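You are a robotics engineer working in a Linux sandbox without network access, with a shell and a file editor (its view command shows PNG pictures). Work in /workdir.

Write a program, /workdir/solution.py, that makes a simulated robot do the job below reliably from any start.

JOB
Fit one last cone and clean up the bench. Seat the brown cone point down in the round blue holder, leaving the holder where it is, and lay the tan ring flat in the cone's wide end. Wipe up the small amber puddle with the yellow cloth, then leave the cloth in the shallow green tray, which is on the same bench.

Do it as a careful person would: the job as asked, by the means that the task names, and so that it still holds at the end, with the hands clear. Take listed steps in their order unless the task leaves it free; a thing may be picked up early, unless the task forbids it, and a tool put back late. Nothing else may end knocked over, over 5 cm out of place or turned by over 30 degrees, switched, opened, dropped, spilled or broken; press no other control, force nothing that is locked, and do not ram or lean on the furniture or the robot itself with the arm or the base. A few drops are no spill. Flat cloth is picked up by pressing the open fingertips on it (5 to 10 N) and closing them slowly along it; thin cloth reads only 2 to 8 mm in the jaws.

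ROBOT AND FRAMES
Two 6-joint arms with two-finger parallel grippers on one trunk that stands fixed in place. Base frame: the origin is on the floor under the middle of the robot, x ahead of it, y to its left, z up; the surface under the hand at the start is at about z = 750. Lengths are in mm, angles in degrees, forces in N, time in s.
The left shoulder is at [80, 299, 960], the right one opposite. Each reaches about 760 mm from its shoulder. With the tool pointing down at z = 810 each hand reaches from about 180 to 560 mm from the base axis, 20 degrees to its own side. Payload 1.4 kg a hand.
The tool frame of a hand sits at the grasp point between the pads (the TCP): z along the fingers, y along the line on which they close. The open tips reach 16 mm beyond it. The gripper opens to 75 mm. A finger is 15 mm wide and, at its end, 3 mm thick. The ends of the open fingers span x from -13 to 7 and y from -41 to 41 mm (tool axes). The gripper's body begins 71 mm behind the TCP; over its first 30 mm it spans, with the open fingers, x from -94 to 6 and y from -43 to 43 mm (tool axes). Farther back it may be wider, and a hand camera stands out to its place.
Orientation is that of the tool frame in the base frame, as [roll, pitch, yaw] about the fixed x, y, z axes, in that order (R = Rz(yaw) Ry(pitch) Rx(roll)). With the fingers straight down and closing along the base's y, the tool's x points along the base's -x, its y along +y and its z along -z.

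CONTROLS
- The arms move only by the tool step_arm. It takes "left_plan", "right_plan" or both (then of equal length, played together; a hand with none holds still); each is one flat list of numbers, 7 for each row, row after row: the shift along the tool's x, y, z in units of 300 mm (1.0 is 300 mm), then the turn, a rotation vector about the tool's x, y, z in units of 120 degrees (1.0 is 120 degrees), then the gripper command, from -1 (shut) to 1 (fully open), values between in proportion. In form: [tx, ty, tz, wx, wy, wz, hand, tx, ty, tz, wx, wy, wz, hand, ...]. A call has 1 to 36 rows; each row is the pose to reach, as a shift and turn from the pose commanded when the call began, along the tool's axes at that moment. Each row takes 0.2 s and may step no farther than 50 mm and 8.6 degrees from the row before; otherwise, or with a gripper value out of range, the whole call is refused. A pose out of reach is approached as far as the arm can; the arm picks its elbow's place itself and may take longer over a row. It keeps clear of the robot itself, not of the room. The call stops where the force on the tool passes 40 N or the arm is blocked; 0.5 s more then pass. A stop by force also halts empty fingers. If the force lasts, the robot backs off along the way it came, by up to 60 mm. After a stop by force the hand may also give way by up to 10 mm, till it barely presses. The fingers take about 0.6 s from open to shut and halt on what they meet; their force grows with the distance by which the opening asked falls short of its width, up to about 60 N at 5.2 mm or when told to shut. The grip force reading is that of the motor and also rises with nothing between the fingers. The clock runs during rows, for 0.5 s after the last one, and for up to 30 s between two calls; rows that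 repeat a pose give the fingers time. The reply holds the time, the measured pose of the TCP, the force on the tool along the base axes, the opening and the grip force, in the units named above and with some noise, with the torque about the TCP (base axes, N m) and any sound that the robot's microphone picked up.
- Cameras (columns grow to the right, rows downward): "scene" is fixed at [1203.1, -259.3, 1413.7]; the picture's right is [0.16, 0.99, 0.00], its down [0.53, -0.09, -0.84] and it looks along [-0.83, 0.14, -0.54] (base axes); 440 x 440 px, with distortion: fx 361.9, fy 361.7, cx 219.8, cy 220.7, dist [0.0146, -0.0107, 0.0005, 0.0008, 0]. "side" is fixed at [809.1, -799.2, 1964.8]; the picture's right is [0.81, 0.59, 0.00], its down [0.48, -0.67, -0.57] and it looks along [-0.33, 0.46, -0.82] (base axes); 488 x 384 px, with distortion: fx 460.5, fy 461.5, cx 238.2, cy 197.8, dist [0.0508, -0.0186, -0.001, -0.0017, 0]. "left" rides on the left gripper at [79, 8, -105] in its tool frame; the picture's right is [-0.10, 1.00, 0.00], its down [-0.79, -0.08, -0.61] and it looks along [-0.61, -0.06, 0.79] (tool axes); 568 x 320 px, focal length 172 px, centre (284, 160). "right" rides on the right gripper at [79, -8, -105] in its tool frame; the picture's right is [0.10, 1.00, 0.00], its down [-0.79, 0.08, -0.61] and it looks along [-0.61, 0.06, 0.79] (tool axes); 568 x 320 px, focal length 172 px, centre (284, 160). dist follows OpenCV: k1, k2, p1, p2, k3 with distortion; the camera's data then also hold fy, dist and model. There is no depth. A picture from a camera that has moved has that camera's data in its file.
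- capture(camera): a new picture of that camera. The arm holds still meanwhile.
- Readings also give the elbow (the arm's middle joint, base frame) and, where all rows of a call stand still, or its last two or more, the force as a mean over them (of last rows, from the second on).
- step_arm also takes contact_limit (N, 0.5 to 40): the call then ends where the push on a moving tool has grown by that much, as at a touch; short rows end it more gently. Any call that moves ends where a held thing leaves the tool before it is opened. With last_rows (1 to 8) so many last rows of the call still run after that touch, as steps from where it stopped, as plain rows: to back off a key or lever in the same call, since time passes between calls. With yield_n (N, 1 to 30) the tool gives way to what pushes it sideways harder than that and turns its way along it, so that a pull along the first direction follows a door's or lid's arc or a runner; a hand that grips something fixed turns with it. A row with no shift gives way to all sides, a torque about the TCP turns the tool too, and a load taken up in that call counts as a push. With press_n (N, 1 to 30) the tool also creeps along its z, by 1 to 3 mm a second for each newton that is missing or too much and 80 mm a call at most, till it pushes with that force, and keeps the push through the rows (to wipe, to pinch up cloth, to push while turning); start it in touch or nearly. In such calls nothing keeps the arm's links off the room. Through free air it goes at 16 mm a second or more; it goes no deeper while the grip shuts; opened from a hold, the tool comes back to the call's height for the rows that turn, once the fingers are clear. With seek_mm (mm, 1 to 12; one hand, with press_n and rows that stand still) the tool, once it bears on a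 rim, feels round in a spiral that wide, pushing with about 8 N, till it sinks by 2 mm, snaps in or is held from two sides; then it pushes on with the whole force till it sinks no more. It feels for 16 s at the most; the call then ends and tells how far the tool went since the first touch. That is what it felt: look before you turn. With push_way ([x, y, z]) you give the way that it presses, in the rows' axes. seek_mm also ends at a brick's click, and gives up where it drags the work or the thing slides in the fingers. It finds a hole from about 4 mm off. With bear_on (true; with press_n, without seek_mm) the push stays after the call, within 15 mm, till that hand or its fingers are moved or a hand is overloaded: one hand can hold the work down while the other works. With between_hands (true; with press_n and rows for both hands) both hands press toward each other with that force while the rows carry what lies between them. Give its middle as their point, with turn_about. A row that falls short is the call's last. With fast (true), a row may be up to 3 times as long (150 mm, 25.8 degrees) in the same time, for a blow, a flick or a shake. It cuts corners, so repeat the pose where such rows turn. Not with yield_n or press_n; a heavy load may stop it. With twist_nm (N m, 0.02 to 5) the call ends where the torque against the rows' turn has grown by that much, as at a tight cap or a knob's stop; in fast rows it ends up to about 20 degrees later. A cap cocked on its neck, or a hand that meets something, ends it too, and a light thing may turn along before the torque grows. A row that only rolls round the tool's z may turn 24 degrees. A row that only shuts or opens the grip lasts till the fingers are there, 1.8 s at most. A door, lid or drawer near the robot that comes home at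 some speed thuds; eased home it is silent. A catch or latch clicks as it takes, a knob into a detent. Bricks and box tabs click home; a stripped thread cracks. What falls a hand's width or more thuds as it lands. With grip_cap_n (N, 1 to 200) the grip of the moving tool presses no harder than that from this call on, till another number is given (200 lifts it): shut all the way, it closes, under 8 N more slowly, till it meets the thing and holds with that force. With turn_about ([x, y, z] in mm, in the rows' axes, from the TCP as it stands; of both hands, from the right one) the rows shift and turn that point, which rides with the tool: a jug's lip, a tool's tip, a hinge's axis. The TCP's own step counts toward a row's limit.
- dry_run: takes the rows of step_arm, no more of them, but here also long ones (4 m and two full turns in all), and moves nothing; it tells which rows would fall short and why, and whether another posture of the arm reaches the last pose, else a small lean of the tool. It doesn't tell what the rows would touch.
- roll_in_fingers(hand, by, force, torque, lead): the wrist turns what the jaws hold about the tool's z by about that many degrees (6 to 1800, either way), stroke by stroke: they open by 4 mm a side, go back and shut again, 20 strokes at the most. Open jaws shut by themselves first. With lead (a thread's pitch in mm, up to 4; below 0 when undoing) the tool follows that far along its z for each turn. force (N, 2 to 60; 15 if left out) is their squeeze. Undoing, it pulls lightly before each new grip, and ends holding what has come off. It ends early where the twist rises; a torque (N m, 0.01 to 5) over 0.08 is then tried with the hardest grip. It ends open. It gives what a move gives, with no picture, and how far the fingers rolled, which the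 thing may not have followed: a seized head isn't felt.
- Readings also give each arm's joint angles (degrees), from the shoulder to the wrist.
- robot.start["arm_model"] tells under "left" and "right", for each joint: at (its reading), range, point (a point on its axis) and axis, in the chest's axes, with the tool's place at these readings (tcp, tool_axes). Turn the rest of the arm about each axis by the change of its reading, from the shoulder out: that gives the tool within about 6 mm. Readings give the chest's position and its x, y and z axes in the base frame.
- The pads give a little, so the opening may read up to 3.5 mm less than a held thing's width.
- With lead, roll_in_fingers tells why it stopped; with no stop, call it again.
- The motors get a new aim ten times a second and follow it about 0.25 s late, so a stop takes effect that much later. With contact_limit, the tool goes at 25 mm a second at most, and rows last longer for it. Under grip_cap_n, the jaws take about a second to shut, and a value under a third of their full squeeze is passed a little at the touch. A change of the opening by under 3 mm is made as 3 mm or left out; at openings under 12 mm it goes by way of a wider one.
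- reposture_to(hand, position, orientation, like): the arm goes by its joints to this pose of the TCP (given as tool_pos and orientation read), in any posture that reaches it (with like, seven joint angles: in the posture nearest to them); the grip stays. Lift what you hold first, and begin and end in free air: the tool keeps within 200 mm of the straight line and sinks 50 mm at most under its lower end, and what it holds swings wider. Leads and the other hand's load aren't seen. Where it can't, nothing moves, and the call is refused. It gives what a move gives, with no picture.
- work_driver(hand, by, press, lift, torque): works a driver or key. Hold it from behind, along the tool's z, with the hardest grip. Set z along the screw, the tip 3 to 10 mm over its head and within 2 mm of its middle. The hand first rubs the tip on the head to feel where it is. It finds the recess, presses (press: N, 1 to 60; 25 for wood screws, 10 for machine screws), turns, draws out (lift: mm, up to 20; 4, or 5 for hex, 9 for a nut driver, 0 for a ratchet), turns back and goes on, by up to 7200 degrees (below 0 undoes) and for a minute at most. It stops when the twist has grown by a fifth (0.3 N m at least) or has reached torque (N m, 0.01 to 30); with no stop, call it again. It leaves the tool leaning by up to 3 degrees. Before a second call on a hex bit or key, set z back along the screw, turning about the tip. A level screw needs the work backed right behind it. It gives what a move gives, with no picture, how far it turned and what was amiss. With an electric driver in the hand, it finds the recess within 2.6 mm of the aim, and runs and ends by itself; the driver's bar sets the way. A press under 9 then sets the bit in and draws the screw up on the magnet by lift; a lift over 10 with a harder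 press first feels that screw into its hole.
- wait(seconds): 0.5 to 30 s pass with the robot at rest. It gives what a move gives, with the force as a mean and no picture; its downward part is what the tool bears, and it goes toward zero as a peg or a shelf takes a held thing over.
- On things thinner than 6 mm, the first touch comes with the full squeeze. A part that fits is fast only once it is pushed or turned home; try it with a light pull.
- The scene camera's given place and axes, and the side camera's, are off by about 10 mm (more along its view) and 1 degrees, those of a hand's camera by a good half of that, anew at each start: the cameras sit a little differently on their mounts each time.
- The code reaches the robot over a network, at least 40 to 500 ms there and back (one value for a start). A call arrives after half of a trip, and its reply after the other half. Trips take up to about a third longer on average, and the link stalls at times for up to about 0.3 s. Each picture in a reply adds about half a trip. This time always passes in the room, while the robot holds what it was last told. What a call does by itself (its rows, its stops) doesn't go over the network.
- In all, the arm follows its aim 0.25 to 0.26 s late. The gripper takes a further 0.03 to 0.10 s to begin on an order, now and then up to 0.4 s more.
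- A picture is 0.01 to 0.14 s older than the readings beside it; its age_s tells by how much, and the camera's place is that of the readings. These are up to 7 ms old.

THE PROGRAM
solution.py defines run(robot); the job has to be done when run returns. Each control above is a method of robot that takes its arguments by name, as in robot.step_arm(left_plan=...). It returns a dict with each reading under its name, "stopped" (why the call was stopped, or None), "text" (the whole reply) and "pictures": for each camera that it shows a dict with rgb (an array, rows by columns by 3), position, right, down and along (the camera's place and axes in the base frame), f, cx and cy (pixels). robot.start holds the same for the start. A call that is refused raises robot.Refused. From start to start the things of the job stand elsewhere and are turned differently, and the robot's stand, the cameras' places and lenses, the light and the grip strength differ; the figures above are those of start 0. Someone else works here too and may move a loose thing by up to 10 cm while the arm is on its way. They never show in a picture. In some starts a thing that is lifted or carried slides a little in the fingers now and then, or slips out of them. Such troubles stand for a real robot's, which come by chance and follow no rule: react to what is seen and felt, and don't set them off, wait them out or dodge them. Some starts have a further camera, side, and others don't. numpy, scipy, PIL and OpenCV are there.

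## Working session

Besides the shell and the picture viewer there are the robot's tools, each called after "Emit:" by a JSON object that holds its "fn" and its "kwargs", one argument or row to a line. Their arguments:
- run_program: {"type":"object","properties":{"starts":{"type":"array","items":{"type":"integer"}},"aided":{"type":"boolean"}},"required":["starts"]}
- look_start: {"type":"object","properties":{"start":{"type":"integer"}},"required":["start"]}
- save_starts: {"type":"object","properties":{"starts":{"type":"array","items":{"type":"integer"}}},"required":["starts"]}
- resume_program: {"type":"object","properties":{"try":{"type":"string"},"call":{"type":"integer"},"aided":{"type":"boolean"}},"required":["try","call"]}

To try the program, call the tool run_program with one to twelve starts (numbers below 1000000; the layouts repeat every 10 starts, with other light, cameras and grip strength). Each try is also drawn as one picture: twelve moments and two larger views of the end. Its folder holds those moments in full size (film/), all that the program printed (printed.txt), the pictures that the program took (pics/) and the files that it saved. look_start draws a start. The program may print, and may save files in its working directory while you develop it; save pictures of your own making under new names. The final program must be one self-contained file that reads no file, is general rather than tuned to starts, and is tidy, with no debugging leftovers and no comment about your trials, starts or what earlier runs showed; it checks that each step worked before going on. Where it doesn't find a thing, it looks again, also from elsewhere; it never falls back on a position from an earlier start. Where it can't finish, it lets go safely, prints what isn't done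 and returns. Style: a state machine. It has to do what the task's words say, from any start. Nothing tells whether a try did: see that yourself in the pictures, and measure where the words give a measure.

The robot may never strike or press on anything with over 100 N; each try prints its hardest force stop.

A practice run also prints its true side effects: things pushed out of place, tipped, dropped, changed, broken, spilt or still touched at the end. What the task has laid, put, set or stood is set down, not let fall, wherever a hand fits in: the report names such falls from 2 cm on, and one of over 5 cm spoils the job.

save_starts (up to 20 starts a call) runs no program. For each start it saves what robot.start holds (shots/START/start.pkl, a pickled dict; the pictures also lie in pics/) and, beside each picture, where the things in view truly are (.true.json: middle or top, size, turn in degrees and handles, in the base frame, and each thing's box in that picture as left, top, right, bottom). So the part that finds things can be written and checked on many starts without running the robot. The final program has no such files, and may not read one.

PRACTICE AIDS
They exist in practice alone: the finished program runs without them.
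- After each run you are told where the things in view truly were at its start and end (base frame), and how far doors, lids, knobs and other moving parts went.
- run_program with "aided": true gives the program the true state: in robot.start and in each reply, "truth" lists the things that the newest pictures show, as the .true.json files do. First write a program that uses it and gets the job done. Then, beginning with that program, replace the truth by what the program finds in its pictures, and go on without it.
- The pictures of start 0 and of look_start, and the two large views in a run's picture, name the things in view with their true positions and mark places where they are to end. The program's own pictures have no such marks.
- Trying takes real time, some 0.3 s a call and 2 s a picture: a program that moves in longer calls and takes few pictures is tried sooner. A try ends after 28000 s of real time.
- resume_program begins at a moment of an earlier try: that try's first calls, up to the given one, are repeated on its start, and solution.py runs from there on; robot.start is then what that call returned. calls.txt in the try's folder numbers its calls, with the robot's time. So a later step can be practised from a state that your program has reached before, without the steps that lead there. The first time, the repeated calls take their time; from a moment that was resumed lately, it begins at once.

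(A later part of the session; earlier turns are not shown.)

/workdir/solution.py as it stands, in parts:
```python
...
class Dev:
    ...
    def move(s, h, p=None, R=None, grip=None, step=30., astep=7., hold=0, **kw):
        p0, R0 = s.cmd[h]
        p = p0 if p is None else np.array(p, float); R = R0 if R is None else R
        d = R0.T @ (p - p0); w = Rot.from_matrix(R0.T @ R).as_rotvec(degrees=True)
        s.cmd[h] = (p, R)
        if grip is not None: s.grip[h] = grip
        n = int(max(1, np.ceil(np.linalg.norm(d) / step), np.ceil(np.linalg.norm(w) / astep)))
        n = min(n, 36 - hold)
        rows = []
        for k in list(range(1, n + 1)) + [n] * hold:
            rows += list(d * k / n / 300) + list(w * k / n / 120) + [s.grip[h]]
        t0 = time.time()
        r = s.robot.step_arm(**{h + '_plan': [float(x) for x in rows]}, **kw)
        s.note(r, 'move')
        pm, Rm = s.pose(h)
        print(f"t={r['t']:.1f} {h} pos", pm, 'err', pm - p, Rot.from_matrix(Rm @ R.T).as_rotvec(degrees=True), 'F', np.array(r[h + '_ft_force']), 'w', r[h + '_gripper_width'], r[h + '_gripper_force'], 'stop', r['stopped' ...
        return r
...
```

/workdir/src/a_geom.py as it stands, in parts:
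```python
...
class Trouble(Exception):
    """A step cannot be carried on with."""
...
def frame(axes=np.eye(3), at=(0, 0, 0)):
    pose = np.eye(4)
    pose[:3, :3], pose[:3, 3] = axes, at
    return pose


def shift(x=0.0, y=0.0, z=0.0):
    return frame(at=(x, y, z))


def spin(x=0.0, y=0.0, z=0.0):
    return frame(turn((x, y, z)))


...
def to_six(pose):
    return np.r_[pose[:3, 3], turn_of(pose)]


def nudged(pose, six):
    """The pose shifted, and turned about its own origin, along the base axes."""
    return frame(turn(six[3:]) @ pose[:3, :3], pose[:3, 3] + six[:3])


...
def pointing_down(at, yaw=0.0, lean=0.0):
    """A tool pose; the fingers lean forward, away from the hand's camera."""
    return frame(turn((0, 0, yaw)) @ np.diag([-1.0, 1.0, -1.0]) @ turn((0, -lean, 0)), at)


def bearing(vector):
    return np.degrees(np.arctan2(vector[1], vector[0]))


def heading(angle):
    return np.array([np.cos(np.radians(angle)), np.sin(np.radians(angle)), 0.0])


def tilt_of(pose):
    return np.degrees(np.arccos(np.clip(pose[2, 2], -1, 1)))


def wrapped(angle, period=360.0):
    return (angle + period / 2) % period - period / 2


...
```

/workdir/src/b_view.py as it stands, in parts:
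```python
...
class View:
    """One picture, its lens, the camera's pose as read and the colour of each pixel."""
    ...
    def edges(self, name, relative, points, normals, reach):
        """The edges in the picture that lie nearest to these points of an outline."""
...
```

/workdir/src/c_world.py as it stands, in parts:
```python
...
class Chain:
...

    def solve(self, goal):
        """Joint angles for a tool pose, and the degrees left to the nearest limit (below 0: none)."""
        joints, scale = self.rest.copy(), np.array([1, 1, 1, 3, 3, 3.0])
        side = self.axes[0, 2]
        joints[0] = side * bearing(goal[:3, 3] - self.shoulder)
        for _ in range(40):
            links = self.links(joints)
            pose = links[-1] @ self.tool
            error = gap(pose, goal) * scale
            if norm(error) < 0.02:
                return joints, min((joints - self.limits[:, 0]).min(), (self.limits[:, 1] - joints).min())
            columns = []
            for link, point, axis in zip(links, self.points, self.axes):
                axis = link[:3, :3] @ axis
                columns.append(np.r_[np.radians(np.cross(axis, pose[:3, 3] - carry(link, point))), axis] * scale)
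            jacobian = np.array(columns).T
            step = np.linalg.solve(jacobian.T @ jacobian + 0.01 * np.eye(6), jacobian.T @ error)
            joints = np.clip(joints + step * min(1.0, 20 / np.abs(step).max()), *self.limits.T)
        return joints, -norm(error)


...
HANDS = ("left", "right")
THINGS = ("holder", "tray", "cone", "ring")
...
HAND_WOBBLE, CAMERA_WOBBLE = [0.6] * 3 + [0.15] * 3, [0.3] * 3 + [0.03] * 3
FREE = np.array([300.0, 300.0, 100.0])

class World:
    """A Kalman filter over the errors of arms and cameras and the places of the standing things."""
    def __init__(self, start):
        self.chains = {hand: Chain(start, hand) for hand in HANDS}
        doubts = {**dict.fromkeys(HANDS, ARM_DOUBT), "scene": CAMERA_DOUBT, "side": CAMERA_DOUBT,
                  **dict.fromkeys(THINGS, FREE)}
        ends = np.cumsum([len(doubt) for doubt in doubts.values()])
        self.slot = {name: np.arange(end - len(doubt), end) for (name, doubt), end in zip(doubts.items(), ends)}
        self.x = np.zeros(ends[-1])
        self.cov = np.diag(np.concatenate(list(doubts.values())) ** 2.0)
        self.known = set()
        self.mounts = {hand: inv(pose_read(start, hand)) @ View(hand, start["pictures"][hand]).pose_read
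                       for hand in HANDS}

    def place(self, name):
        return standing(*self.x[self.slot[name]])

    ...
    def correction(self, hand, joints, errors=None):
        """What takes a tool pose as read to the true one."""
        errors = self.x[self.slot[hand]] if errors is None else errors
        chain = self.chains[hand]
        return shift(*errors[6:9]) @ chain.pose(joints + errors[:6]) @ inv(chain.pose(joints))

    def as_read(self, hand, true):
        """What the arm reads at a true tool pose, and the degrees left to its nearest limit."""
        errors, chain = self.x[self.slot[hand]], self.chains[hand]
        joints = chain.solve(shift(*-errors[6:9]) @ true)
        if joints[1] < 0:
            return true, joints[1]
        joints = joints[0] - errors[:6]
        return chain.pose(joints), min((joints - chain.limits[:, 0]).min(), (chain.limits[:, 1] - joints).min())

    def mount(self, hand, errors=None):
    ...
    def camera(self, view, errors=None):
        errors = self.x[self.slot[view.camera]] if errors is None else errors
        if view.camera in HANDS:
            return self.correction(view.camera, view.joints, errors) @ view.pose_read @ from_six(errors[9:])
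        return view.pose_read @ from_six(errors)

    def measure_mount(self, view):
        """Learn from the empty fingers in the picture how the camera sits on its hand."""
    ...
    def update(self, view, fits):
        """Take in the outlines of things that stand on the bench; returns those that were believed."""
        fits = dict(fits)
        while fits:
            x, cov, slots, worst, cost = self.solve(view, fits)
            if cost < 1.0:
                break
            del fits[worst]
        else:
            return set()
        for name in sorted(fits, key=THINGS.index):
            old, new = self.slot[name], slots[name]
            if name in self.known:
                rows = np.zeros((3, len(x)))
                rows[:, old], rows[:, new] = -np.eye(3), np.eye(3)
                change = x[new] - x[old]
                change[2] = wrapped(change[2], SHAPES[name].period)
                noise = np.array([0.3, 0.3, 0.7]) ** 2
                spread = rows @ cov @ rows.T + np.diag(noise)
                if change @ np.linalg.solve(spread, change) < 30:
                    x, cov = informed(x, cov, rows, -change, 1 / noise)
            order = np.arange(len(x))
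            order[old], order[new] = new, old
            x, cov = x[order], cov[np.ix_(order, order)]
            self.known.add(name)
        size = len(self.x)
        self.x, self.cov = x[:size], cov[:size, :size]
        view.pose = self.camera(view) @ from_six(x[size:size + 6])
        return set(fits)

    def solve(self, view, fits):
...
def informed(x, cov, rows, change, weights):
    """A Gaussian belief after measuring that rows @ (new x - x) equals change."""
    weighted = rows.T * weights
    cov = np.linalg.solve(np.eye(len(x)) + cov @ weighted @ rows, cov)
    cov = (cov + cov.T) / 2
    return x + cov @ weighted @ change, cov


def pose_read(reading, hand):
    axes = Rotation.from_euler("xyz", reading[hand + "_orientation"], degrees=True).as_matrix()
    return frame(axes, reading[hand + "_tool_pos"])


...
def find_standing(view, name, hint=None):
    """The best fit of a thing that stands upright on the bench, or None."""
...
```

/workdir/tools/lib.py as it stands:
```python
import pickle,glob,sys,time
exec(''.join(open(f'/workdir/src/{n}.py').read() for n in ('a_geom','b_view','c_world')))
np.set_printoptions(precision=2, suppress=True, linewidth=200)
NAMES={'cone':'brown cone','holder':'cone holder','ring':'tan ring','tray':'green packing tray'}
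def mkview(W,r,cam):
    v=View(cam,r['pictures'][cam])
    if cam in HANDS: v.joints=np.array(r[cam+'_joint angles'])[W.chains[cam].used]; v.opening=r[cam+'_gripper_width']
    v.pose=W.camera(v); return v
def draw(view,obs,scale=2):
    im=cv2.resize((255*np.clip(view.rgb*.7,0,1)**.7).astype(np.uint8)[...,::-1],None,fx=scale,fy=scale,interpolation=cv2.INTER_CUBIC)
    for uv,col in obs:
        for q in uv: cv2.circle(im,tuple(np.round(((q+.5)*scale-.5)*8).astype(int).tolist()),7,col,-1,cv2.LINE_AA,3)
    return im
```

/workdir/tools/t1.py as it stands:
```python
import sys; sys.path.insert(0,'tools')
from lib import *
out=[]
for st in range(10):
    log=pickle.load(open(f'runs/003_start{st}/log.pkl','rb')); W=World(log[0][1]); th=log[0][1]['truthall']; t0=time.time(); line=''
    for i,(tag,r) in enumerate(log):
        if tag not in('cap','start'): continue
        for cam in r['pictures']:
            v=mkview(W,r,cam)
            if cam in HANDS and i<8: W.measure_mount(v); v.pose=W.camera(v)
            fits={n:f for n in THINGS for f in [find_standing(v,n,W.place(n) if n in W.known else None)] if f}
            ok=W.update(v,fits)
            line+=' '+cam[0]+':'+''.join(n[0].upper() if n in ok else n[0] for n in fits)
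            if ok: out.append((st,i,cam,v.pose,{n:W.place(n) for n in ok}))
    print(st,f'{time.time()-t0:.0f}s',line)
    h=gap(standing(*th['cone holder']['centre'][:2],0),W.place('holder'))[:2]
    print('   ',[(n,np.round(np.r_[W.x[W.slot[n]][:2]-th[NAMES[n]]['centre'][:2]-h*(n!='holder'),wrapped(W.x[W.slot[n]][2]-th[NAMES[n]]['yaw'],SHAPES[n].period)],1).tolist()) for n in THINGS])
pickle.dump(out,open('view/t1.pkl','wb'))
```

View /workdir/view/a.png

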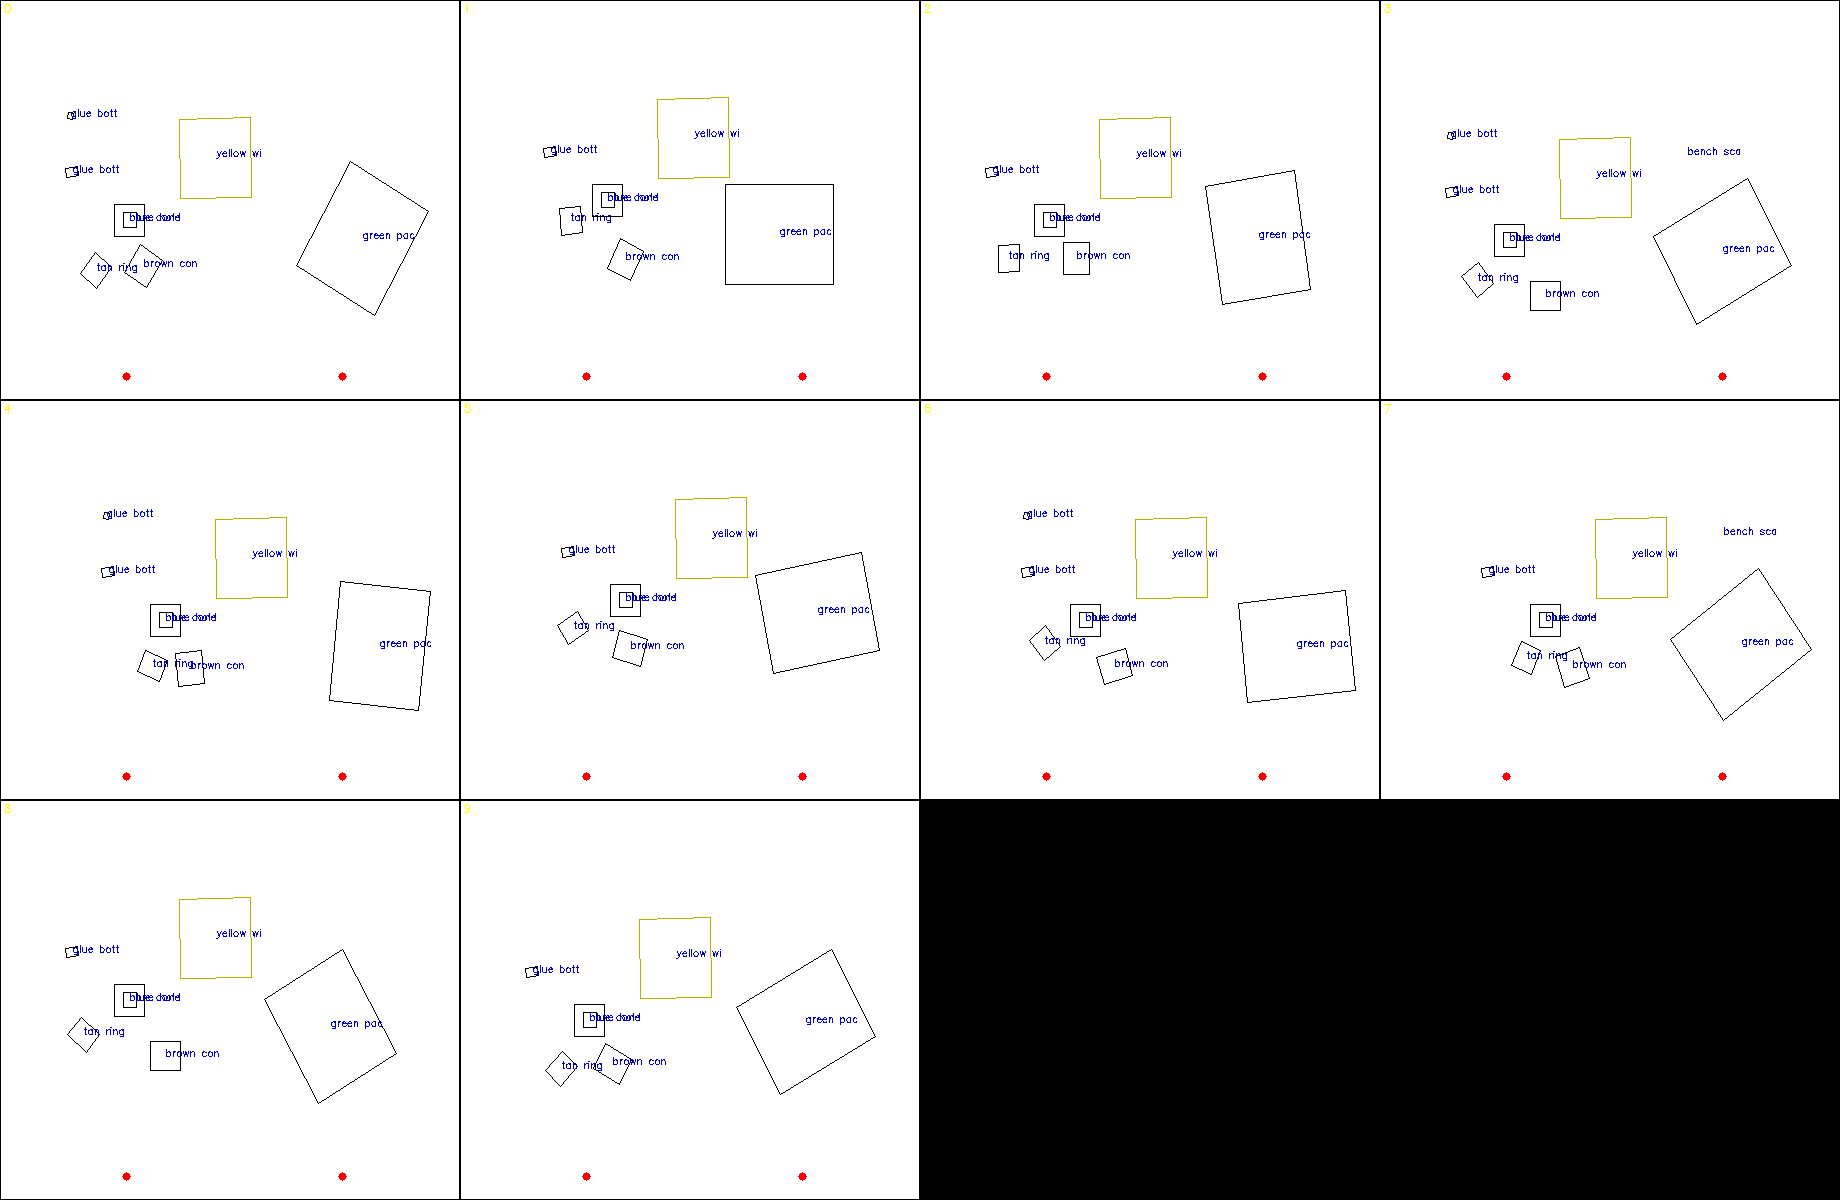

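```bash
cd /workdir; df -h . | tail -1; python3 - <<'E'
s=open('src/c_world.py').read()
s=s.replace('''    def solve(self, goal):
        """Joint angles for a tool pose, and the degrees left to the nearest limit (below 0: none)."""
        joints, scale = self.rest.copy(), np.array([1, 1, 1, 3, 3, 3.0])
        side = self.axes[0, 2]
        joints[0] = side * bearing(goal[:3, 3] - self.shoulder)
        for _ in range(40):
''','''    def room(self, joints):
        return min((joints - self.limits[:, 0]).min(), (self.limits[:, 1] - joints).min())

    def solve(self, goal, joints=None):
        """Joint angles for a tool pose, and the degrees left to the nearest limit (below 0: none)."""
        scale = np.array([1, 1, 1, 3, 3, 3.0])
        if joints is None:
            joints = np.r_[self.axes[0, 2] * bearing(goal[:3, 3] - self.shoulder), self.rest[1:]]
        for _ in range(40):
''').replace("return joints, min((joints - self.limits[:, 0]).min(), (self.limits[:, 1] - joints).min())","return joints, self.room(joints)")
s=s.replace('''        joints = chain.solve(shift(*-errors[6:9]) @ true)
        if joints[1] < 0:
            return true, joints[1]
        joints = joints[0] - errors[:6]
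        return chain.pose(joints), min((joints - chain.limits[:, 0]).min(), (chain.limits[:, 1] - joints).min())
''','''        joints = chain.solve(true)[0]
        for _ in range(2):
            read = inv(self.correction(hand, joints)) @ true
            joints, room = chain.solve(read, joints)
        return read, room
''').replace('''        errors, chain = self.x[self.slot[hand]], self.chains[hand]
        joints = chain.solve(true)''','''        chain = self.chains[hand]
        joints = chain.solve(true)''')
a=s.index('        for name in sorted(fits, key=THINGS.index):'); b=s.index("        size = len(self.x)\n        self.x, self.cov = x[:size]")
s=s[:a]+'''        believed = set()
        for name, fit in fits.items():
            old, new = self.slot[name], slots[name]
            if name in self.known:
                rows = np.zeros((3, len(x)))
                rows[:, old], rows[:, new] = -np.eye(3), np.eye(3)
                change = x[new] - x[old]
                change[2] = wrapped(change[2], SHAPES[name].period)
                pixel = norm(fit.pose[:3, 3] - view.pose[:3, 3]) / view.focal[0]
                noise = (np.array([0.3, 0.3, 0.3 if name == "tray" else 2.0]) * pixel) ** 2
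                cov[old, old] += np.square(CREEP)
                if change @ np.linalg.solve(rows @ cov @ rows.T + np.diag(noise), change) < 30:
                    x, cov = informed(x, cov, rows, -change, 1 / noise)
                    believed.add(name)
                    continue
                log("MOVED?", name, change, fit.seen)  #dev
                if fit.seen < 0.6:
                    continue
            order = np.arange(len(x))
            order[old], order[new] = new, old
            x, cov = x[order], cov[np.ix_(order, order)]
            believed.add(name)
        self.known |= believed
'''+s[b:]
s=s.replace("        return set(fits)\n","        return believed\n").replace("FREE = np.array([300.0, 300.0, 100.0])","FREE, CREEP = np.array([300.0, 300.0, 100.0]), np.array([0.15, 0.15, 0.2])")
open('src/c_world.py','w').write(s)
s=open('tools/lib.py').read()
s=s.replace("np.set_print","log=lambda *a:None\nnp.set_print")
open('tools/lib.py','w').write(s)
for f in('t1','t2'):
    s=open(f'tools/{f}.py').read().replace("log=pickle","L=pickle").replace("log[","L[").replace("enumerate(log)","enumerate(L)"); open(f'tools/{f}.py','w').write(s)
E
python3 tools/t1.py | grep holder
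cat > src/d_arm.py <<'E'
# ---------------------------------------------------------------- moving and looking

OPEN = 75.0
# Degrees by which friction leaves each joint behind its order, at the least.
FRICTION = np.array([0.12, 0.45, 0.3, 0.15, 0.2, 0.2])
FAST, STEADY, SLOW = (30.0, 7.0), (15.0, 4.0), (5.0, 2.0)


class Cell:
    """The robot, its latest readings and what is known of the bench."""

    def __init__(self, robot):
        self.robot, self.reading = robot, dict(robot.start)
        self.world = World(robot.start)
        self.arms = {hand: Arm(self, hand) for hand in HANDS}
        self.cameras = [camera for camera in robot.start["pictures"] if camera not in HANDS]

    def call(self, control, **arguments):
        reply = getattr(self.robot, control)(**arguments)
        self.reading.update(reply)
        return reply

    def view(self, camera, fresh=True):
        picture = (self.call("capture", camera=camera) if fresh else self.robot.start)["pictures"][camera]
        view = View(camera, picture)
        if camera in HANDS:
            view.joints, view.opening = self.arms[camera].joints, self.arms[camera].opening
        view.pose = self.world.camera(view)
        return view

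    def survey(self, view, names):
        """Measure these standing things in a picture; returns those that were found."""
        world = self.world
        fits = {name: find_standing(view, name, world.place(name) if name in world.known else None)
                for name in names}
        found = world.update(view, {name: fit for name, fit in fits.items() if fit})
        log("survey", view.camera, {n: (round(f.match, 2), round(f.seen, 2), n in found) for n, f in fits.items() if f}, *[(n, world.x[world.slot[n]]) for n in found])  #dev
        return found


class Arm:
    """One arm, moved to true poses of its tool."""

    def __init__(self, cell, hand):
        self.cell, self.hand = cell, hand
        self.chain = cell.world.chains[hand]
        self.lag = np.zeros(6)
        self.asked_opening = OPEN

    @property
    def joints(self):
        return np.array(self.cell.reading[self.hand + "_joint angles"])[self.chain.used]

    @property
    def opening(self):
        return self.cell.reading[self.hand + "_gripper_width"]

    @property
    def force(self):
        return np.array(self.cell.reading[self.hand + "_ft_force"])

    @property
    def pose(self):
        return self.cell.world.correction(self.hand, self.joints) @ pose_read(self.cell.reading, self.hand)

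    def outward(self, point):
        """The bearing of a point from the shoulder."""
        return bearing(np.subtract(point[:2], self.chain.shoulder[:2]))

    def room(self, pose):
        return self.cell.world.as_read(self.hand, pose)[1]

    def play(self, steps, openings=None, **options):
        """Play rows, each a shift and turn in the tool's axes; returns why it stopped, or None."""
        openings = [self.asked_opening] * len(steps) if openings is None else openings
        rows = [np.r_[step[:3] / 300, step[3:] / 120, 2 * opening / OPEN - 1]
                for step, opening in zip(steps, openings)]
        self.asked_opening = openings[-1]
        return self.cell.call("step_arm", **{self.hand + "_plan": np.ravel(rows).tolist()}, **options)["stopped"]

    def move(self, goal, pace=FAST, rest=1, opening=None, **options):
        """Go straight to a pose, allowing for the joints' friction; returns why it stopped, or None."""
        read = pose_read(self.cell.reading, self.hand)
        target, room = self.cell.world.as_read(self.hand, goal)
        if room < 0:
            raise Trouble(f"the {self.hand} hand can't reach {goal[:3, 3].round()}")
        way = gap(read, target)
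        now = self.chain.solve(read, self.joints)[0]
        then = self.chain.solve(target)[0]
        before = self.chain.solve(nudged(target, -way * min(1.0, 15 / max(norm(way), 1e-6))), then)[0]
        trend = np.tanh((then - before) / 0.3)
        lag = FRICTION * trend + self.lag * (1 - np.abs(trend))
        whole = to_six(inv(self.chain.pose(now + self.lag)) @ self.chain.pose(then + lag))
        self.lag = lag
        count = int(np.ceil(max(norm(whole[:3]) / pace[0], norm(whole[3:]) / pace[1], 1)))
        count = min(count, 36 - rest)
        if opening is not None:
            self.asked_opening = opening
        stopped = self.play([whole * min(k + 1, count) / count for k in range(count + rest)], **options)
        log("move", self.hand, goal[:3, 3], "off", gap(goal, self.pose), "F", self.force, "w", self.opening, stopped or "")  #dev
        return stopped

    def settle(self, goal, within=0.8, pace=STEADY, tries=6, **options):
        """Go to a pose and correct until the readings agree with it."""
        for _ in range(tries):
            stopped = self.move(goal, pace, rest=2, **options)
            off = gap(self.pose, goal)
            if stopped or (norm(off[:3]) < within and norm(off[3:]) < within):
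                return stopped
        return None

    def grip(self, opening, rows=1, rest=1, **options):
        """Bring the fingers to an opening over so many rows."""
        start = self.opening if opening > self.asked_opening else self.asked_opening
        openings = [*np.linspace(start, opening, rows + 1)[1:], *[opening] * rest]
        stopped = self.play([np.zeros(6)] * len(openings), openings, **options)
        log("grip", self.hand, opening, "->", self.opening, self.cell.reading[self.hand + "_gripper_force"], "F", self.force, stopped or "")  #dev
        return stopped


E
cat > src/z_dev.py <<'E'
import pickle, traceback
np.set_printoptions(precision=1, suppress=True, linewidth=250)
_log = open('log.txt', 'w'); _calls = []; _truth = {}; _now = [0., 0]
def log(*a):
    print(f'[{_now[1]} {_now[0]:.0f}]', *[np.array2string(x) if isinstance(x, np.ndarray) else x for x in a], file=_log, flush=True)
def _pack(r):
    r = dict(r)
    for t in r.get('truth') or []:
        if not (t['name'] == 'cone holder' and t['centre'][1] > 500): _truth[t['name']] = t
    if r.get('pictures'):
        r['pictures'] = {c: {**p, 'rgb': cv2.imencode('.png', np.asarray(p['rgb']))[1]} for c, p in r['pictures'].items()}
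    _now[0] = r.get('t', _now[0])
    return r
def true(*names):
    log('   TRUE', *[(t['name'], t.get('centre'), t.get('yaw'), t.get('tilt'), t.get('foot_top_z'), t.get('top_z', '')) for t in _truth.values() if any(n in t['name'] for n in names) and 'centre' in t])
class Recorder:
    def __init__(s, robot):
        s._r = robot; s.start = robot.start; s.Refused = robot.Refused; _calls.append(('start', {}, _pack(robot.start)))
    def __getattr__(s, name):
        def f(**kw):
            r = getattr(s._r, name)(**kw); _calls.append((name, kw, _pack(r))); _now[1] += 1
            for line in r.get('text', '').split('\n'):
                if line.split(':')[0].split('_')[0] not in ('t', 'left', 'right', 'chest position', 'chest axes') and name != 'capture' and line: log('   TEXT', line[:200])
            return r
        return f
_run = run
def run(robot):
    try: _run(Recorder(robot))
    except Exception: log(traceback.format_exc()); print(traceback.format_exc()[-600:])
    finally: pickle.dump(_calls, open('calls.pkl', 'wb'))
E
cat > tools/build.py <<'E'
import sys,re
# build.py final | dev [extra parts]
parts=['a_geom','b_view','c_world','d_arm']+sys.argv[2:]
s=''.join(open(f'/workdir/src/{n}.py').read().rstrip('\n')+'\n\n\n' for n in parts)
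if sys.argv[1]=='final': s=''.join(l for l in s.splitlines(True) if not l.rstrip().endswith('#dev')).rstrip('\n')+'\n'
else: s+=open('/workdir/src/z_dev.py').read()
compile(s,'solution.py','exec'); open('/workdir/solution.py','w').write(s); print(len(s.splitlines()),'lines')
E
cat > src/x1.py <<'E'
def wall_grasp(cone, face, side, lean, depth=6.0):
    """Tool pose on the wall whose outward bearing in the cone's frame is face; side says which finger is outside."""
    out = heading(face)
    normal = out * np.cos(np.radians(CONE_SLOPE)) - UP * np.sin(np.radians(CONE_SLOPE))
    down = -UP * np.cos(np.radians(CONE_SLOPE)) - out * np.sin(np.radians(CONE_SLOPE))
    axes = np.c_[np.cross(side * normal, down), side * normal, down]
    at = out * CONE_FLAT + CONE_HEIGHT * UP + down * depth - normal * 3.0
    return cone @ frame(axes, at) @ spin(y=-lean) @ shift(x=3.0)

def run(robot):
    cell = Cell(robot); W = cell.world; L = cell.arms['left']; R = cell.arms['right']
    for cam in robot.start['pictures']:
        v = cell.view(cam, False)
        if cam in HANDS: W.measure_mount(v); v.pose = W.camera(v)
        cell.survey(v, THINGS)
    true('cone', 'ring')
    R.move(pointing_down((280, -280, 1000)))
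    c = W.place('cone'); yaw = L.outward(c[:, 3]); side = -1
    face = 30 + 60 * np.round((yaw + side * 90 - bearing(c[:, 0]) - 30) / 60)
    G = lambda: wall_grasp(W.place('cone'), face, side, 15)
    L.move(pointing_down(c[:3, 3] + (20, 0, 200), yaw + 25, 5)); cell.survey(cell.view('left'), THINGS)
    L.move(G() @ shift(z=-70), rest=2); cell.survey(cell.view('left'), THINGS)
    L.settle(G() @ shift(z=-35), 1.5, opening=32); cell.survey(cell.view('left'), THINGS)
    L.settle(G() @ shift(z=-18), 1.5, SLOW); cell.survey(cell.view('left'), THINGS)
    L.settle(G(), 0.8, SLOW); cell.view('left'); true('cone')
    L.grip(0, rows=8, rest=3, grip_cap_n=20); cell.view('left'); cell.view('scene'); true('cone')
    L.move(shift(z=30) @ L.pose, SLOW)
    v = cell.view('left'); true('cone')
    held = inv(wall_grasp(np.eye(4), face, side, 15))
    def in_hand(held):
        v = cell.view('left'); f = v.fit('cone', L.pose @ held, (8, 8, 8, 6, 6, 6)); new = inv(L.pose) @ f.pose
        log('held', f.match, f.seen, len(f.edges.points), to_six(inv(held) @ new), 'cone at', f.pose[:3, 3], tilt_of(f.pose), bearing(f.pose[:, 0])); true('cone'); return new, v
    held, v = in_hand(held)
    h = W.place('holder'); yawh = L.outward(h[:, 3])
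    def seat(z):
        h = W.place('holder'); k = np.round((yawh - bearing(-(h @ inv(held))[:, 0])) / 60)
        return h @ shift(z=5 + z) @ spin(z=60 * k) @ inv(held)
    L.move(shift(z=40) @ L.pose, STEADY)
    L.move(shift(-30, -20) @ seat(65), STEADY); held, v = in_hand(held); cell.survey(v, ('holder', 'ring'))
    L.settle(seat(55), 1.5); held, v = in_hand(held); cell.survey(v, ('holder', 'ring'))
    L.settle(seat(30), 1.0); held, v = in_hand(held); cell.survey(v, ('holder', 'ring'))
    L.settle(seat(12), .8, SLOW); held, v = in_hand(held)
    L.settle(seat(4), .8, SLOW); held, v = in_hand(held); cell.view('scene')
    L.move(seat(-3), SLOW); held, v = in_hand(held); cell.view('scene'); true('cone')
    L.grip(30, rows=4); held2, v = in_hand(held)
    L.move(L.pose @ shift(z=-50), SLOW); v = cell.view('left'); cell.view('scene'); true('cone')
    f = v.fit('cone', W.place('holder') @ shift(z=5), (8, 8, 8, 6, 6, 6)); log('seated', f.match, f.seen, to_six(inv(W.place('holder')) @ f.pose))
E
python3 tools/build.py dev x1
```

```text
/dev/vda        252G  1.9G   80G   3% /
    [('holder', [1.1, -4.0, -0.7]), ('tray', [-2.1, -4.1, 0.2]), ('cone', [-0.7, 0.1, -0.3]), ('ring', [-0.5, -0.2, -0.1])]
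    [('holder', [-3.8, 2.6, -0.1]), ('tray', [0.5, -2.2, 0.4]), ('cone', [-0.5, -0.1, 0.7]), ('ring', [-0.6, 1.3, 0.2])]
    [('holder', [2.6, 3.3, -0.1]), ('tray', [-2.5, -4.7, -0.3]), ('cone', [-1.0, -0.0, -0.3]), ('ring', [-0.6, 1.1, 1.2])]
    [('holder', [-3.7, -0.0, 0.3]), ('tray', [0.9, -1.3, -0.0]), ('cone', [-0.1, -0.7, 0.4]), ('ring', [-0.5, 0.6, 0.5])]
    [('holder', [10.8, 1.1, 0.7]), ('tray', [-0.4, -2.5, -0.1]), ('cone', [-0.6, -0.6, 0.1]), ('ring', [-0.8, 0.1, 1.2])]
    [('holder', [4.3, -1.3, -0.3]), ('tray', [1.4, -2.4, 0.6]), ('cone', [-0.6, -0.1, 0.1]), ('ring', [-0.6, 1.2, 0.3])]
    [('holder', [0.7, -4.1, -0.0]), ('tray', [0.1, -2.1, 0.1]), ('cone', [0.1, 0.0, 0.2]), ('ring', [-0.3, 1.1, -0.4])]
    [('holder', [2.1, -4.3, 0.2]), ('tray', [0.4, -0.7, -0.3]), ('cone', [-0.3, -0.3, 0.0]), ('ring', [-0.3, 0.5, 0.2])]
    [('holder', [2.4, -0.4, -0.4]), ('tray', [1.2, -1.5, 0.6]), ('cone', [-0.1, -0.5, 0.4]), ('ring', [-1.0, 0.5, -0.2])]
    [('holder', [2.9, -1.8, 0.2]), ('tray', [0.9, -3.9, -0.3]), ('cone', [-0.8, -0.6, -0.2]), ('ring', [-0.8, 0.7, -0.3])]
839 lines
```

Emit:
{"fn": "run_program", "kwargs": {
  "starts": [0,5],
  "aided": true
}}

```text
start 0: the program ran to its end; ended at 50 s after 44 calls; force stops 0; side effects: none; picture: runs/007_start0/film.png
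truly, at the start (base frame, mm): brown cone middle [334.0, 251.0, 799.0], turned -32.0 degrees; blue cone holder top [450.0, 290.0, 755.0], turned -90.0 degrees; tan ring middle [324.0, 383.0, 758.0], turned 141.0 degrees; yellow wiping cloth middle [608.0, 50.0, 751.0], its own corners [[503.0, 148.0, 751.0], [507.0, -49.0, 751.0], [706.0, -45.0, 751.0], [701.0, 152.0, 752.0]], 100% lying open; green packing tray middle [404.0, -357.0, 775.0], turned 60.0 degrees; cone holder middle [450.0, 290.0, 776.0], turned -90.0 degrees; glue bottle middle [570.0, 450.0, 804.0], turned -80.0 degrees
truly, at the end (base frame, mm): brown cone middle [450.0, 290.0, 804.0], turned 30.0 degrees; blue cone holder top [450.0, 290.0, 755.0], turned -90.0 degrees; tan ring middle [324.0, 383.0, 758.0], turned 141.0 degrees; yellow wiping cloth middle [608.0, 50.0, 751.0], its own corners [[503.0, 148.0, 751.0], [507.0, -49.0, 751.0], [706.0, -45.0, 751.0], [701.0, 152.0, 752.0]], 100% lying open; green packing tray middle [404.0, -357.0, 775.0], turned 60.0 degrees; cone holder middle [450.0, 290.0, 776.0], turned -90.0 degrees; glue bottle middle [570.0, 450.0, 804.0], turned -80.0 degrees; glue bottle cap middle [710.0, 455.0, 845.0], turned -100.0 degrees; glue bottle middle [710.0, 455.0, 804.0], turned -100.0 degrees; steel warming dish middle [810.0, 260.0, 761.0], turned -90.0 degrees; acetone pad tin middle [820.0, 35.0, 780.0], turned -90.0 degrees; bench scale tare button middle [664.0, -205.0, 769.0], slid to -0.0 (shut 0.0, open 2.0)
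truly, parts that move: bench scale tare button slides from 0 (shut) to 2 (open) mm: -0 at the start, -0 to -0 on the way, -0 at the end

start 5: the program ran to its end; ended at 73 s after 51 calls; force stops 0; side effects: none; picture: runs/007_start5/film.png
truly, at the start (base frame, mm): brown cone middle [379.0, 177.0, 799.0], turned -106.0 degrees; blue cone holder top [500.0, 190.0, 755.0], turned -90.0 degrees; tan ring middle [430.0, 336.0, 758.0], turned -58.0 degrees; yellow wiping cloth middle [658.0, -50.0, 751.0], its own corners [[553.0, 48.0, 751.0], [557.0, -149.0, 751.0], [756.0, -145.0, 751.0], [751.0, 52.0, 752.0]], 100% lying open; green packing tray middle [468.0, -343.0, 775.0], turned 11.0 degrees; cone holder middle [500.0, 190.0, 776.0], turned -90.0 degrees; glue bottle middle [620.0, 350.0, 804.0], turned -80.0 degrees
truly, at the end (base frame, mm): brown cone middle [500.0, 190.0, 804.0], turned -90.0 degrees; blue cone holder top [500.0, 190.0, 755.0], turned -90.0 degrees; tan ring middle [430.0, 336.0, 758.0], turned -58.0 degrees; yellow wiping cloth middle [658.0, -50.0, 751.0], its own corners [[553.0, 48.0, 751.0], [557.0, -149.0, 751.0], [756.0, -145.0, 751.0], [751.0, 52.0, 752.0]], 100% lying open; green packing tray middle [468.0, -343.0, 775.0], turned 11.0 degrees; cone holder middle [500.0, 190.0, 776.0], turned -90.0 degrees; glue bottle middle [620.0, 350.0, 804.0], turned -80.0 degrees; glue bottle cap middle [760.0, 355.0, 845.0], turned -100.0 degrees; glue bottle middle [760.0, 355.0, 804.0], turned -100.0 degrees; steel warming dish middle [860.0, 160.0, 761.0], turned -90.0 degrees
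```

```bash
cd /workdir; cut -c1-220 runs/007_start0/log.txt; ls runs/007_start0/pics/*.png | tr '\n' ' '
```

```text
[0 0] survey scene {'holder': (np.float64(0.85), np.float64(0.81), True), 'tray': (np.float64(0.92), np.float64(0.99), True), 'cone': (np.float64(0.99), np.float64(0.66), True), 'ring': (np.float64(0.95), np.float64(0.86
[0 0] survey right {'holder': (np.float64(0.95), np.float64(0.84), True), 'tray': (np.float64(0.92), np.float64(0.98), True), 'cone': (np.float64(0.99), np.float64(0.75), True), 'ring': (np.float64(0.89), np.float64(0.79
[0 0] survey left {'holder': (np.float64(0.95), np.float64(0.83), True), 'tray': (np.float64(0.89), np.float64(0.43), True), 'cone': (np.float64(0.98), np.float64(0.83), True), 'ring': (np.float64(0.9), np.float64(0.78),
[0 0] survey side {'holder': (np.float64(0.9), np.float64(0.78), True), 'tray': (np.float64(0.96), np.float64(0.98), True), 'cone': (np.float64(0.98), np.float64(0.62), True), 'ring': (np.float64(0.92), np.float64(0.67),
[0 0]    TRUE ('brown cone', [334.0, 251.0, 799.0], -32.0, 0, [750.0, 849.0], '') ('tan ring', [324.0, 383.0, 758.0], 141.0, 0, [750.0, 766.0], '') ('cone holder', [450.0, 290.0, 776.0], -90.0, 0, [750.0, 802.0], '')
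[1 4]    TEXT right joints allow a turn about the tool's z of: [120.0, -120.0]
[1 4] move right [ 280. -280. 1000.] off [ 2.  -2.1 -0.7 -0.6  0.3 -0.2] F [2.2 1.1 0.9] w 75.0 
[2 5]    TEXT left joints allow a turn about the tool's z of: [140.0, -100.0]
[2 5] move left [355.  246.2 950. ] off [-1.6 -1.2  0.3 -0.2  0.3 -0.1] F [-4.7 -0.4 -2.3] w 75.0 
[3 5] survey left {'holder': (np.float64(0.95), np.float64(0.79), True), 'cone': (np.float64(0.98), np.float64(0.9), True), 'ring': (np.float64(0.9), np.float64(0.83), True)} ('cone', array([335.5, 245.4,  28.2])) ('ring
[4 8]    TEXT left joints allow a turn about the tool's z of: [120.0, -130.0]
[4 8] move left [290.1 212.1 907.5] off [ 2.   0.3  0.4  0.2 -0.2  0.2] F [ 2.6 -1.2  0.7] w 75.0 
[5 8] survey left {'holder': (np.float64(0.93), np.float64(0.47), True), 'tray': (np.float64(0.98), np.float64(0.91), True), 'cone': (np.float64(0.97), np.float64(0.87), True)} ('cone', array([335.5, 246. ,  28. ])) ('tr
[6 10]    TEXT left joints allow a turn about the tool's z of: [110.0, -130.0]
[6 10] move left [303.5 217.3 875.5] off [ 0.3  0.9 -1.1  0.1 -0.3  0. ] F [-1.4 -0.2  1.5] w 32.5 
[7 10] survey left {'holder': (np.float64(0.94), np.float64(0.39), True), 'tray': (np.float64(0.97), np.float64(0.91), True), 'cone': (np.float64(0.98), np.float64(0.84), True)} ('cone', array([335.7, 246.2,  28. ])) ('t
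[8 12]    TEXT left joints allow a turn about the tool's z of: [110.0, -140.0]
[8 12] move left [310.2 219.7 860. ] off [-1.5  0.2 -0.2 -0.   0.5 -0.2] F [ 0.2 -0.9  1.1] w 32.5 
[9 13]    TEXT left joints allow a turn about the tool's z of: [110.0, -140.0]
[9 13] move left [310.2 219.7 860. ] off [ 0.9 -0.2  0.7  0.1 -0.2  0.2] F [ 0.7 -0.5  2.1] w 32.5 
[10 13] MOVED? tray [-15.5 -25.7   0.1] 0.6888620389739499
[10 13] survey left {'holder': (np.float64(0.94), np.float64(0.36), True), 'tray': (np.float64(0.94), np.float64(0.69), True), 'cone': (np.float64(0.98), np.float64(0.83), True)} ('cone', array([335.7, 246.2,  28. ])) ('
[11 15]    TEXT left joints allow a turn about the tool's z of: [110.0, -140.0]
[11 15] move left [317.2 222.1 843.6] off [-1.7 -0.   0.1  0.2  0.3 -0.1] F [ 0.  -1.6  1.7] w 32.5 
[12 16]    TEXT left joints allow a turn about the tool's z of: [110.0, -140.0]
[12 16] move left [317.2 222.1 843.6] off [ 0.4  0.1 -0.3 -0.3 -0.   0.1] F [-0.9 -1.8  0.8] w 32.5 
[13 16]    TRUE ('brown cone', [334.0, 251.0, 799.0], -32.0, 0, [750.0, 849.0], '') ('cone holder', [450.0, 290.0, 776.0], -90.0, 0, [750.0, 802.0], '')
[14 20]    TEXT left joints allow a turn about the tool's z of: [110.0, -140.0]
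[14 20] grip left 0 -> 11.3 22.4 F [ 0.7 -2.3  0.7] 
[16 20]    TRUE ('brown cone', [333.0, 250.0, 799.0], -32.0, 1, [749.0, 850.0], '') ('cone holder', [450.0, 290.0, 776.0], -90.0, 0, [750.0, 802.0], '')
[17 23]    TEXT left joints allow a turn about the tool's z of: [110.0, -140.0]
[17 23] move left [317.8 223.6 872. ] off [-0.4 -0.4 -1.6 -0.3  0.4 -0.1] F [ 0.8 -0.5 -1.4] w 11.3 
[18 23]    TRUE ('brown cone', [332.0, 249.0, 827.0], -32.0, 0, [778.0, 877.0], '') ('cone holder', [450.0, 290.0, 776.0], -90.0, 0, [750.0, 802.0], '')
[19 23] held 0.9380601326852845 0.766532582461786 70 [-2.1 -1.6  1.5 -0.2 -1.2 -0.8] cone at [334.5 244.5 778.3] 0.9465062320591315 27.002785892082418
[19 23]    TRUE ('brown cone', [332.0, 249.0, 827.0], -32.0, 0, [778.0, 877.0], '') ('cone holder', [450.0, 290.0, 776.0], -90.0, 0, [750.0, 802.0], '')
[20 24]    TEXT left joints allow a turn about the tool's z of: [110.0, -140.0]
[20 24] move left [317.4 223.2 910.4] off [-1.3  0.2  0.6  0.1  0.1 -0.1] F [-2.1  1.3 -3.2] w 11.3 
[21 28]    TEXT left joints allow a turn about the tool's z of: [170.0, -70.0]
[21 28] move left [434.5 241.8 912.5] off [ 2.3 -0.2  2.4 -0.4 -0.8  0.2] F [-3.4  0.1 -1.4] w 11.3 
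[22 28] held 0.9721593130175424 0.7510528020732102 76 [ 0.6  0.1  0.2 -0.   0.4  0.3] cone at [425.6 264.7 822.2] 1.1629662357126425 91.89016190794514
[22 28]    TRUE ('brown cone', [424.0, 266.0, 872.0], 32.0, 1, [821.0, 922.0], '') ('cone holder', [450.0, 290.0, 776.0], -90.0, 0, [750.0, 802.0], '')
[22 28] survey left {'holder': (np.float64(0.98), np.float64(0.67), True), 'ring': (np.float64(0.83), np.float64(0.84), True)} ('ring', array([323.7, 376. , 141.1])) ('holder', array([450.3, 283.4,  31.7]))
[23 30]    TEXT left joints allow a turn about the tool's z of: [160.0, -80.0]
[23 30] move left [462.8 259.  902.1] off [-0.6 -0.6 -0.2 -0.3 -0.1  0.2] F [-5.4  0.9 -2.5] w 11.3 
[24 30] held 0.9654023801741393 0.7488658457550227 80 [-0.7  0.4  0.1  0.2  0.4  0.2] cone at [449.5 281.5 809.8] 0.7138494466119018 92.16075394784035
[24 30]    TRUE ('brown cone', [450.0, 286.0, 859.0], 32.0, 1, [809.0, 909.0], '') ('cone holder', [450.0, 290.0, 776.0], -90.0, 0, [750.0, 802.0], '')
[24 30] survey left {'holder': (np.float64(0.98), np.float64(0.78), True), 'ring': (np.float64(0.96), np.float64(0.34), True)} ('ring', array([322.9, 374.9, 141.3])) ('holder', array([449.6, 282.7,  31.5]))
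[25 32]    TEXT left joints allow a turn about the tool's z of: [160.0, -80.0]
[25 32] move left [461.9 258.3 876.9] off [ 0.9  0.3  1.8 -0.1  0.1  0.1] F [-2.2 -0.3  1. ] w 11.3 
[26 33]    TEXT left joints allow a turn about the tool's z of: [160.0, -80.0]
[26 33] move left [461.9 258.3 876.9] off [ 0.1  0.5  0.4  0.4  0.  -0. ] F [ 0.1 -0.1  0.2] w 11.3 
[27 33] held 0.9582792692334027 0.7293014230271668 69 [-0.4  0.  -0.3  0.1  0.2  0. ] cone at [449.7 283.4 785.3] 0.23700999633318984 91.46661619193155
[27 33]    TRUE ('brown cone', [450.0, 290.0, 835.0], 32.0, 0, [785.0, 884.0], '') ('cone holder', [450.0, 290.0, 776.0], -90.0, 0, [750.0, 802.0], '')
[27 33] survey left {'holder': (np.float64(0.97), np.float64(0.71), True), 'ring': (np.float64(0.95), np.float64(0.31), True)} ('ring', array([323.1, 375. , 141.5])) ('holder', array([449.8, 282.8,  31.5]))
[28 35]    TEXT left joints allow a turn about the tool's z of: [160.0, -80.0]
[28 35] move left [461.9 258.4 859.1] off [-0.8  0.2 -0.5  0.1 -0.  -0. ] F [-1.3  1.1  0.7] w 11.3 
[29 36]    TEXT left joints allow a turn about the tool's z of: [160.0, -80.0]
[29 36] move left [461.9 258.4 859.1] off [-1.1  0.1 -1.7  0.2  0.5 -0.1] F [-5.8  1.6 -1.2] w 11.3 
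[30 38]    TEXT left joints allow a turn about the tool's z of: [160.0, -80.0]
[30 38] move left [461.9 258.4 859.1] off [ 1.2 -0.3 -2.2 -0.3 -0.1  0.1] F [ 3.9 -1.4 -0.8] w 11.1 
[31 39]    TEXT left joints allow a turn about the tool's z of: [160.0, -80.0]
[31 39] move left [461.9 258.4 859.1] off [ 0.5  0.  -0.  -0.1 -0.   0. ] F [ 2.9 -2.1 -0.7] w 11.1 
[32 39] held 0.9666788153224312 0.7311496675855359 61 [ 0.1  0.4 -0.1 -0.2 -0.1  0. ] cone at [450.  282.8 766.8] 0.18305946592172664 91.48454090931293
[32 39]    TRUE ('brown cone', [450.0, 289.0, 816.0], 32.0, 0, [766.0, 866.0], '') ('cone holder', [450.0, 290.0, 776.0], -90.0, 0, [750.0, 802.0], '')
[33 41]    TEXT left joints allow a turn about the tool's z of: [160.0, -80.0]
[33 41] move left [462.5 258.5 851.2] off [-1.8  0.4  1.9  0.1  0.1  0.1] F [-3.1  0.1  0.1] w 11.1 
[34 42]    TEXT left joints allow a turn about the tool's z of: [160.0, -80.0]
[34 42] move left [462.5 258.5 851.2] off [ 0.6 -0.3  0.4  0.1 -0.1  0. ] F [-5.1  1.7 -1.3] w 11.1 
[35 42] held 0.9635169802061349 0.710827819912861 58 [-0.9 -0.2  0.1  0.   0.4  0. ] cone at [450.8 281.8 759.5] 0.33353297707571083 91.53232939771884
[35 42]    TRUE ('brown cone', [451.0, 289.0, 809.0], 32.0, 0, [759.0, 859.0], '') ('cone holder', [450.0, 290.0, 776.0], -90.0, 0, [750.0, 802.0], '')
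[37 44]    TEXT left joints allow a turn about the tool's z of: [160.0, -80.0]
[37 44] move left [462.3 258.8 844. ] off [-0.2 -0.7  2.8 -0.1 -0.1 -0.2] F [ 3.3 -1.4  3.2] w 11.1 
[38 44] held 0.9663831018567967 0.7017825598201382 57 [-0.6  0.   0.3 -0.   0.1  0.2] cone at [449.9 281.4 755.1] 0.28251781008897786 91.49379164010679
[38 44]    TRUE ('brown cone', [450.0, 290.0, 804.0], 31.0, 0, [755.0, 854.0], '') ('cone holder', [450.0, 290.0, 776.0], -90.0, 0, [750.0, 802.0], '')
[39 44]    TRUE ('brown cone', [450.0, 290.0, 804.0], 31.0, 0, [755.0, 854.0], '') ('cone holder', [450.0, 290.0, 776.0], -90.0, 0, [750.0, 802.0], '')
[40 46]    TEXT left joints allow a turn about the tool's z of: [160.0, -80.0]
[40 46] grip left 30 -> 30.2 0.1 F [ 0.4  0.3 -0.8] 
[41 46] held 0.9793809633455215 0.7247857613711273 72 [ 0.8 -0.1 -1.1 -0.  -0.  -1.6] cone at [449.7 282.3 754.3] 0.25301502469912557 89.85224156683289
[41 46]    TRUE ('brown cone', [450.0, 290.0, 804.0], 30.0, 0, [754.0, 853.0], '') ('cone holder', [450.0, 290.0, 776.0], -90.0, 0, [750.0, 802.0], '')
[42 49]    TEXT left joints allow a turn about the tool's z of: [160.0, -70.0]
[42 49] move left [458.9 238.1 892.8] off [ 0.3  1.9 -7.4  0.2  0.8  0.3] F [ 0.3  0.8 -2.4] w 30.2 
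[44 49]    TRUE ('brown cone', [450.0, 290.0, 804.0], 30.0, 0, [754.0, 853.0], '') ('cone holder', [450.0, 290.0, 776.0], -90.0, 0, [750.0, 802.0], '')
[44 49] seated 0.9777099846131039 0.807937285644292 [-1.2 -0.7  4.4 -0.3  0.2 -1.1]
runs/007_start0/pics/000_left.png runs/007_start0/pics/000_right.png runs/007_start0/pics/000_scene.png runs/007_start0/pics/000_side.png runs/007_start0/pics/004_left.png runs/007_start0/pics/006_left.png runs/007_start0/pics/008_left.png runs/007_start0/pics/012_left.png runs/007_start0/pics/015_left.png runs/007_start0/pics/018_left.png runs/007_start0/pics/019_scene.png runs/007_start0/pics/021_left.png runs/007_start0/pics/022_left.png runs/007_start0/pics/026_left.png runs/007_start0/pics/028_left.png runs/007_start0/pics/031_left.png runs/007_start0/pics/037_left.png runs/007_start0/pics/041_left.png runs/007_start0/pics/042_scene.png runs/007_start0/pics/044_left.png runs/007_start0/pics/045_scene.png runs/007_start0/pics/047_left.png runs/007_start0/pics/050_left.png runs/007_start0/pics/051_scene.png 
```

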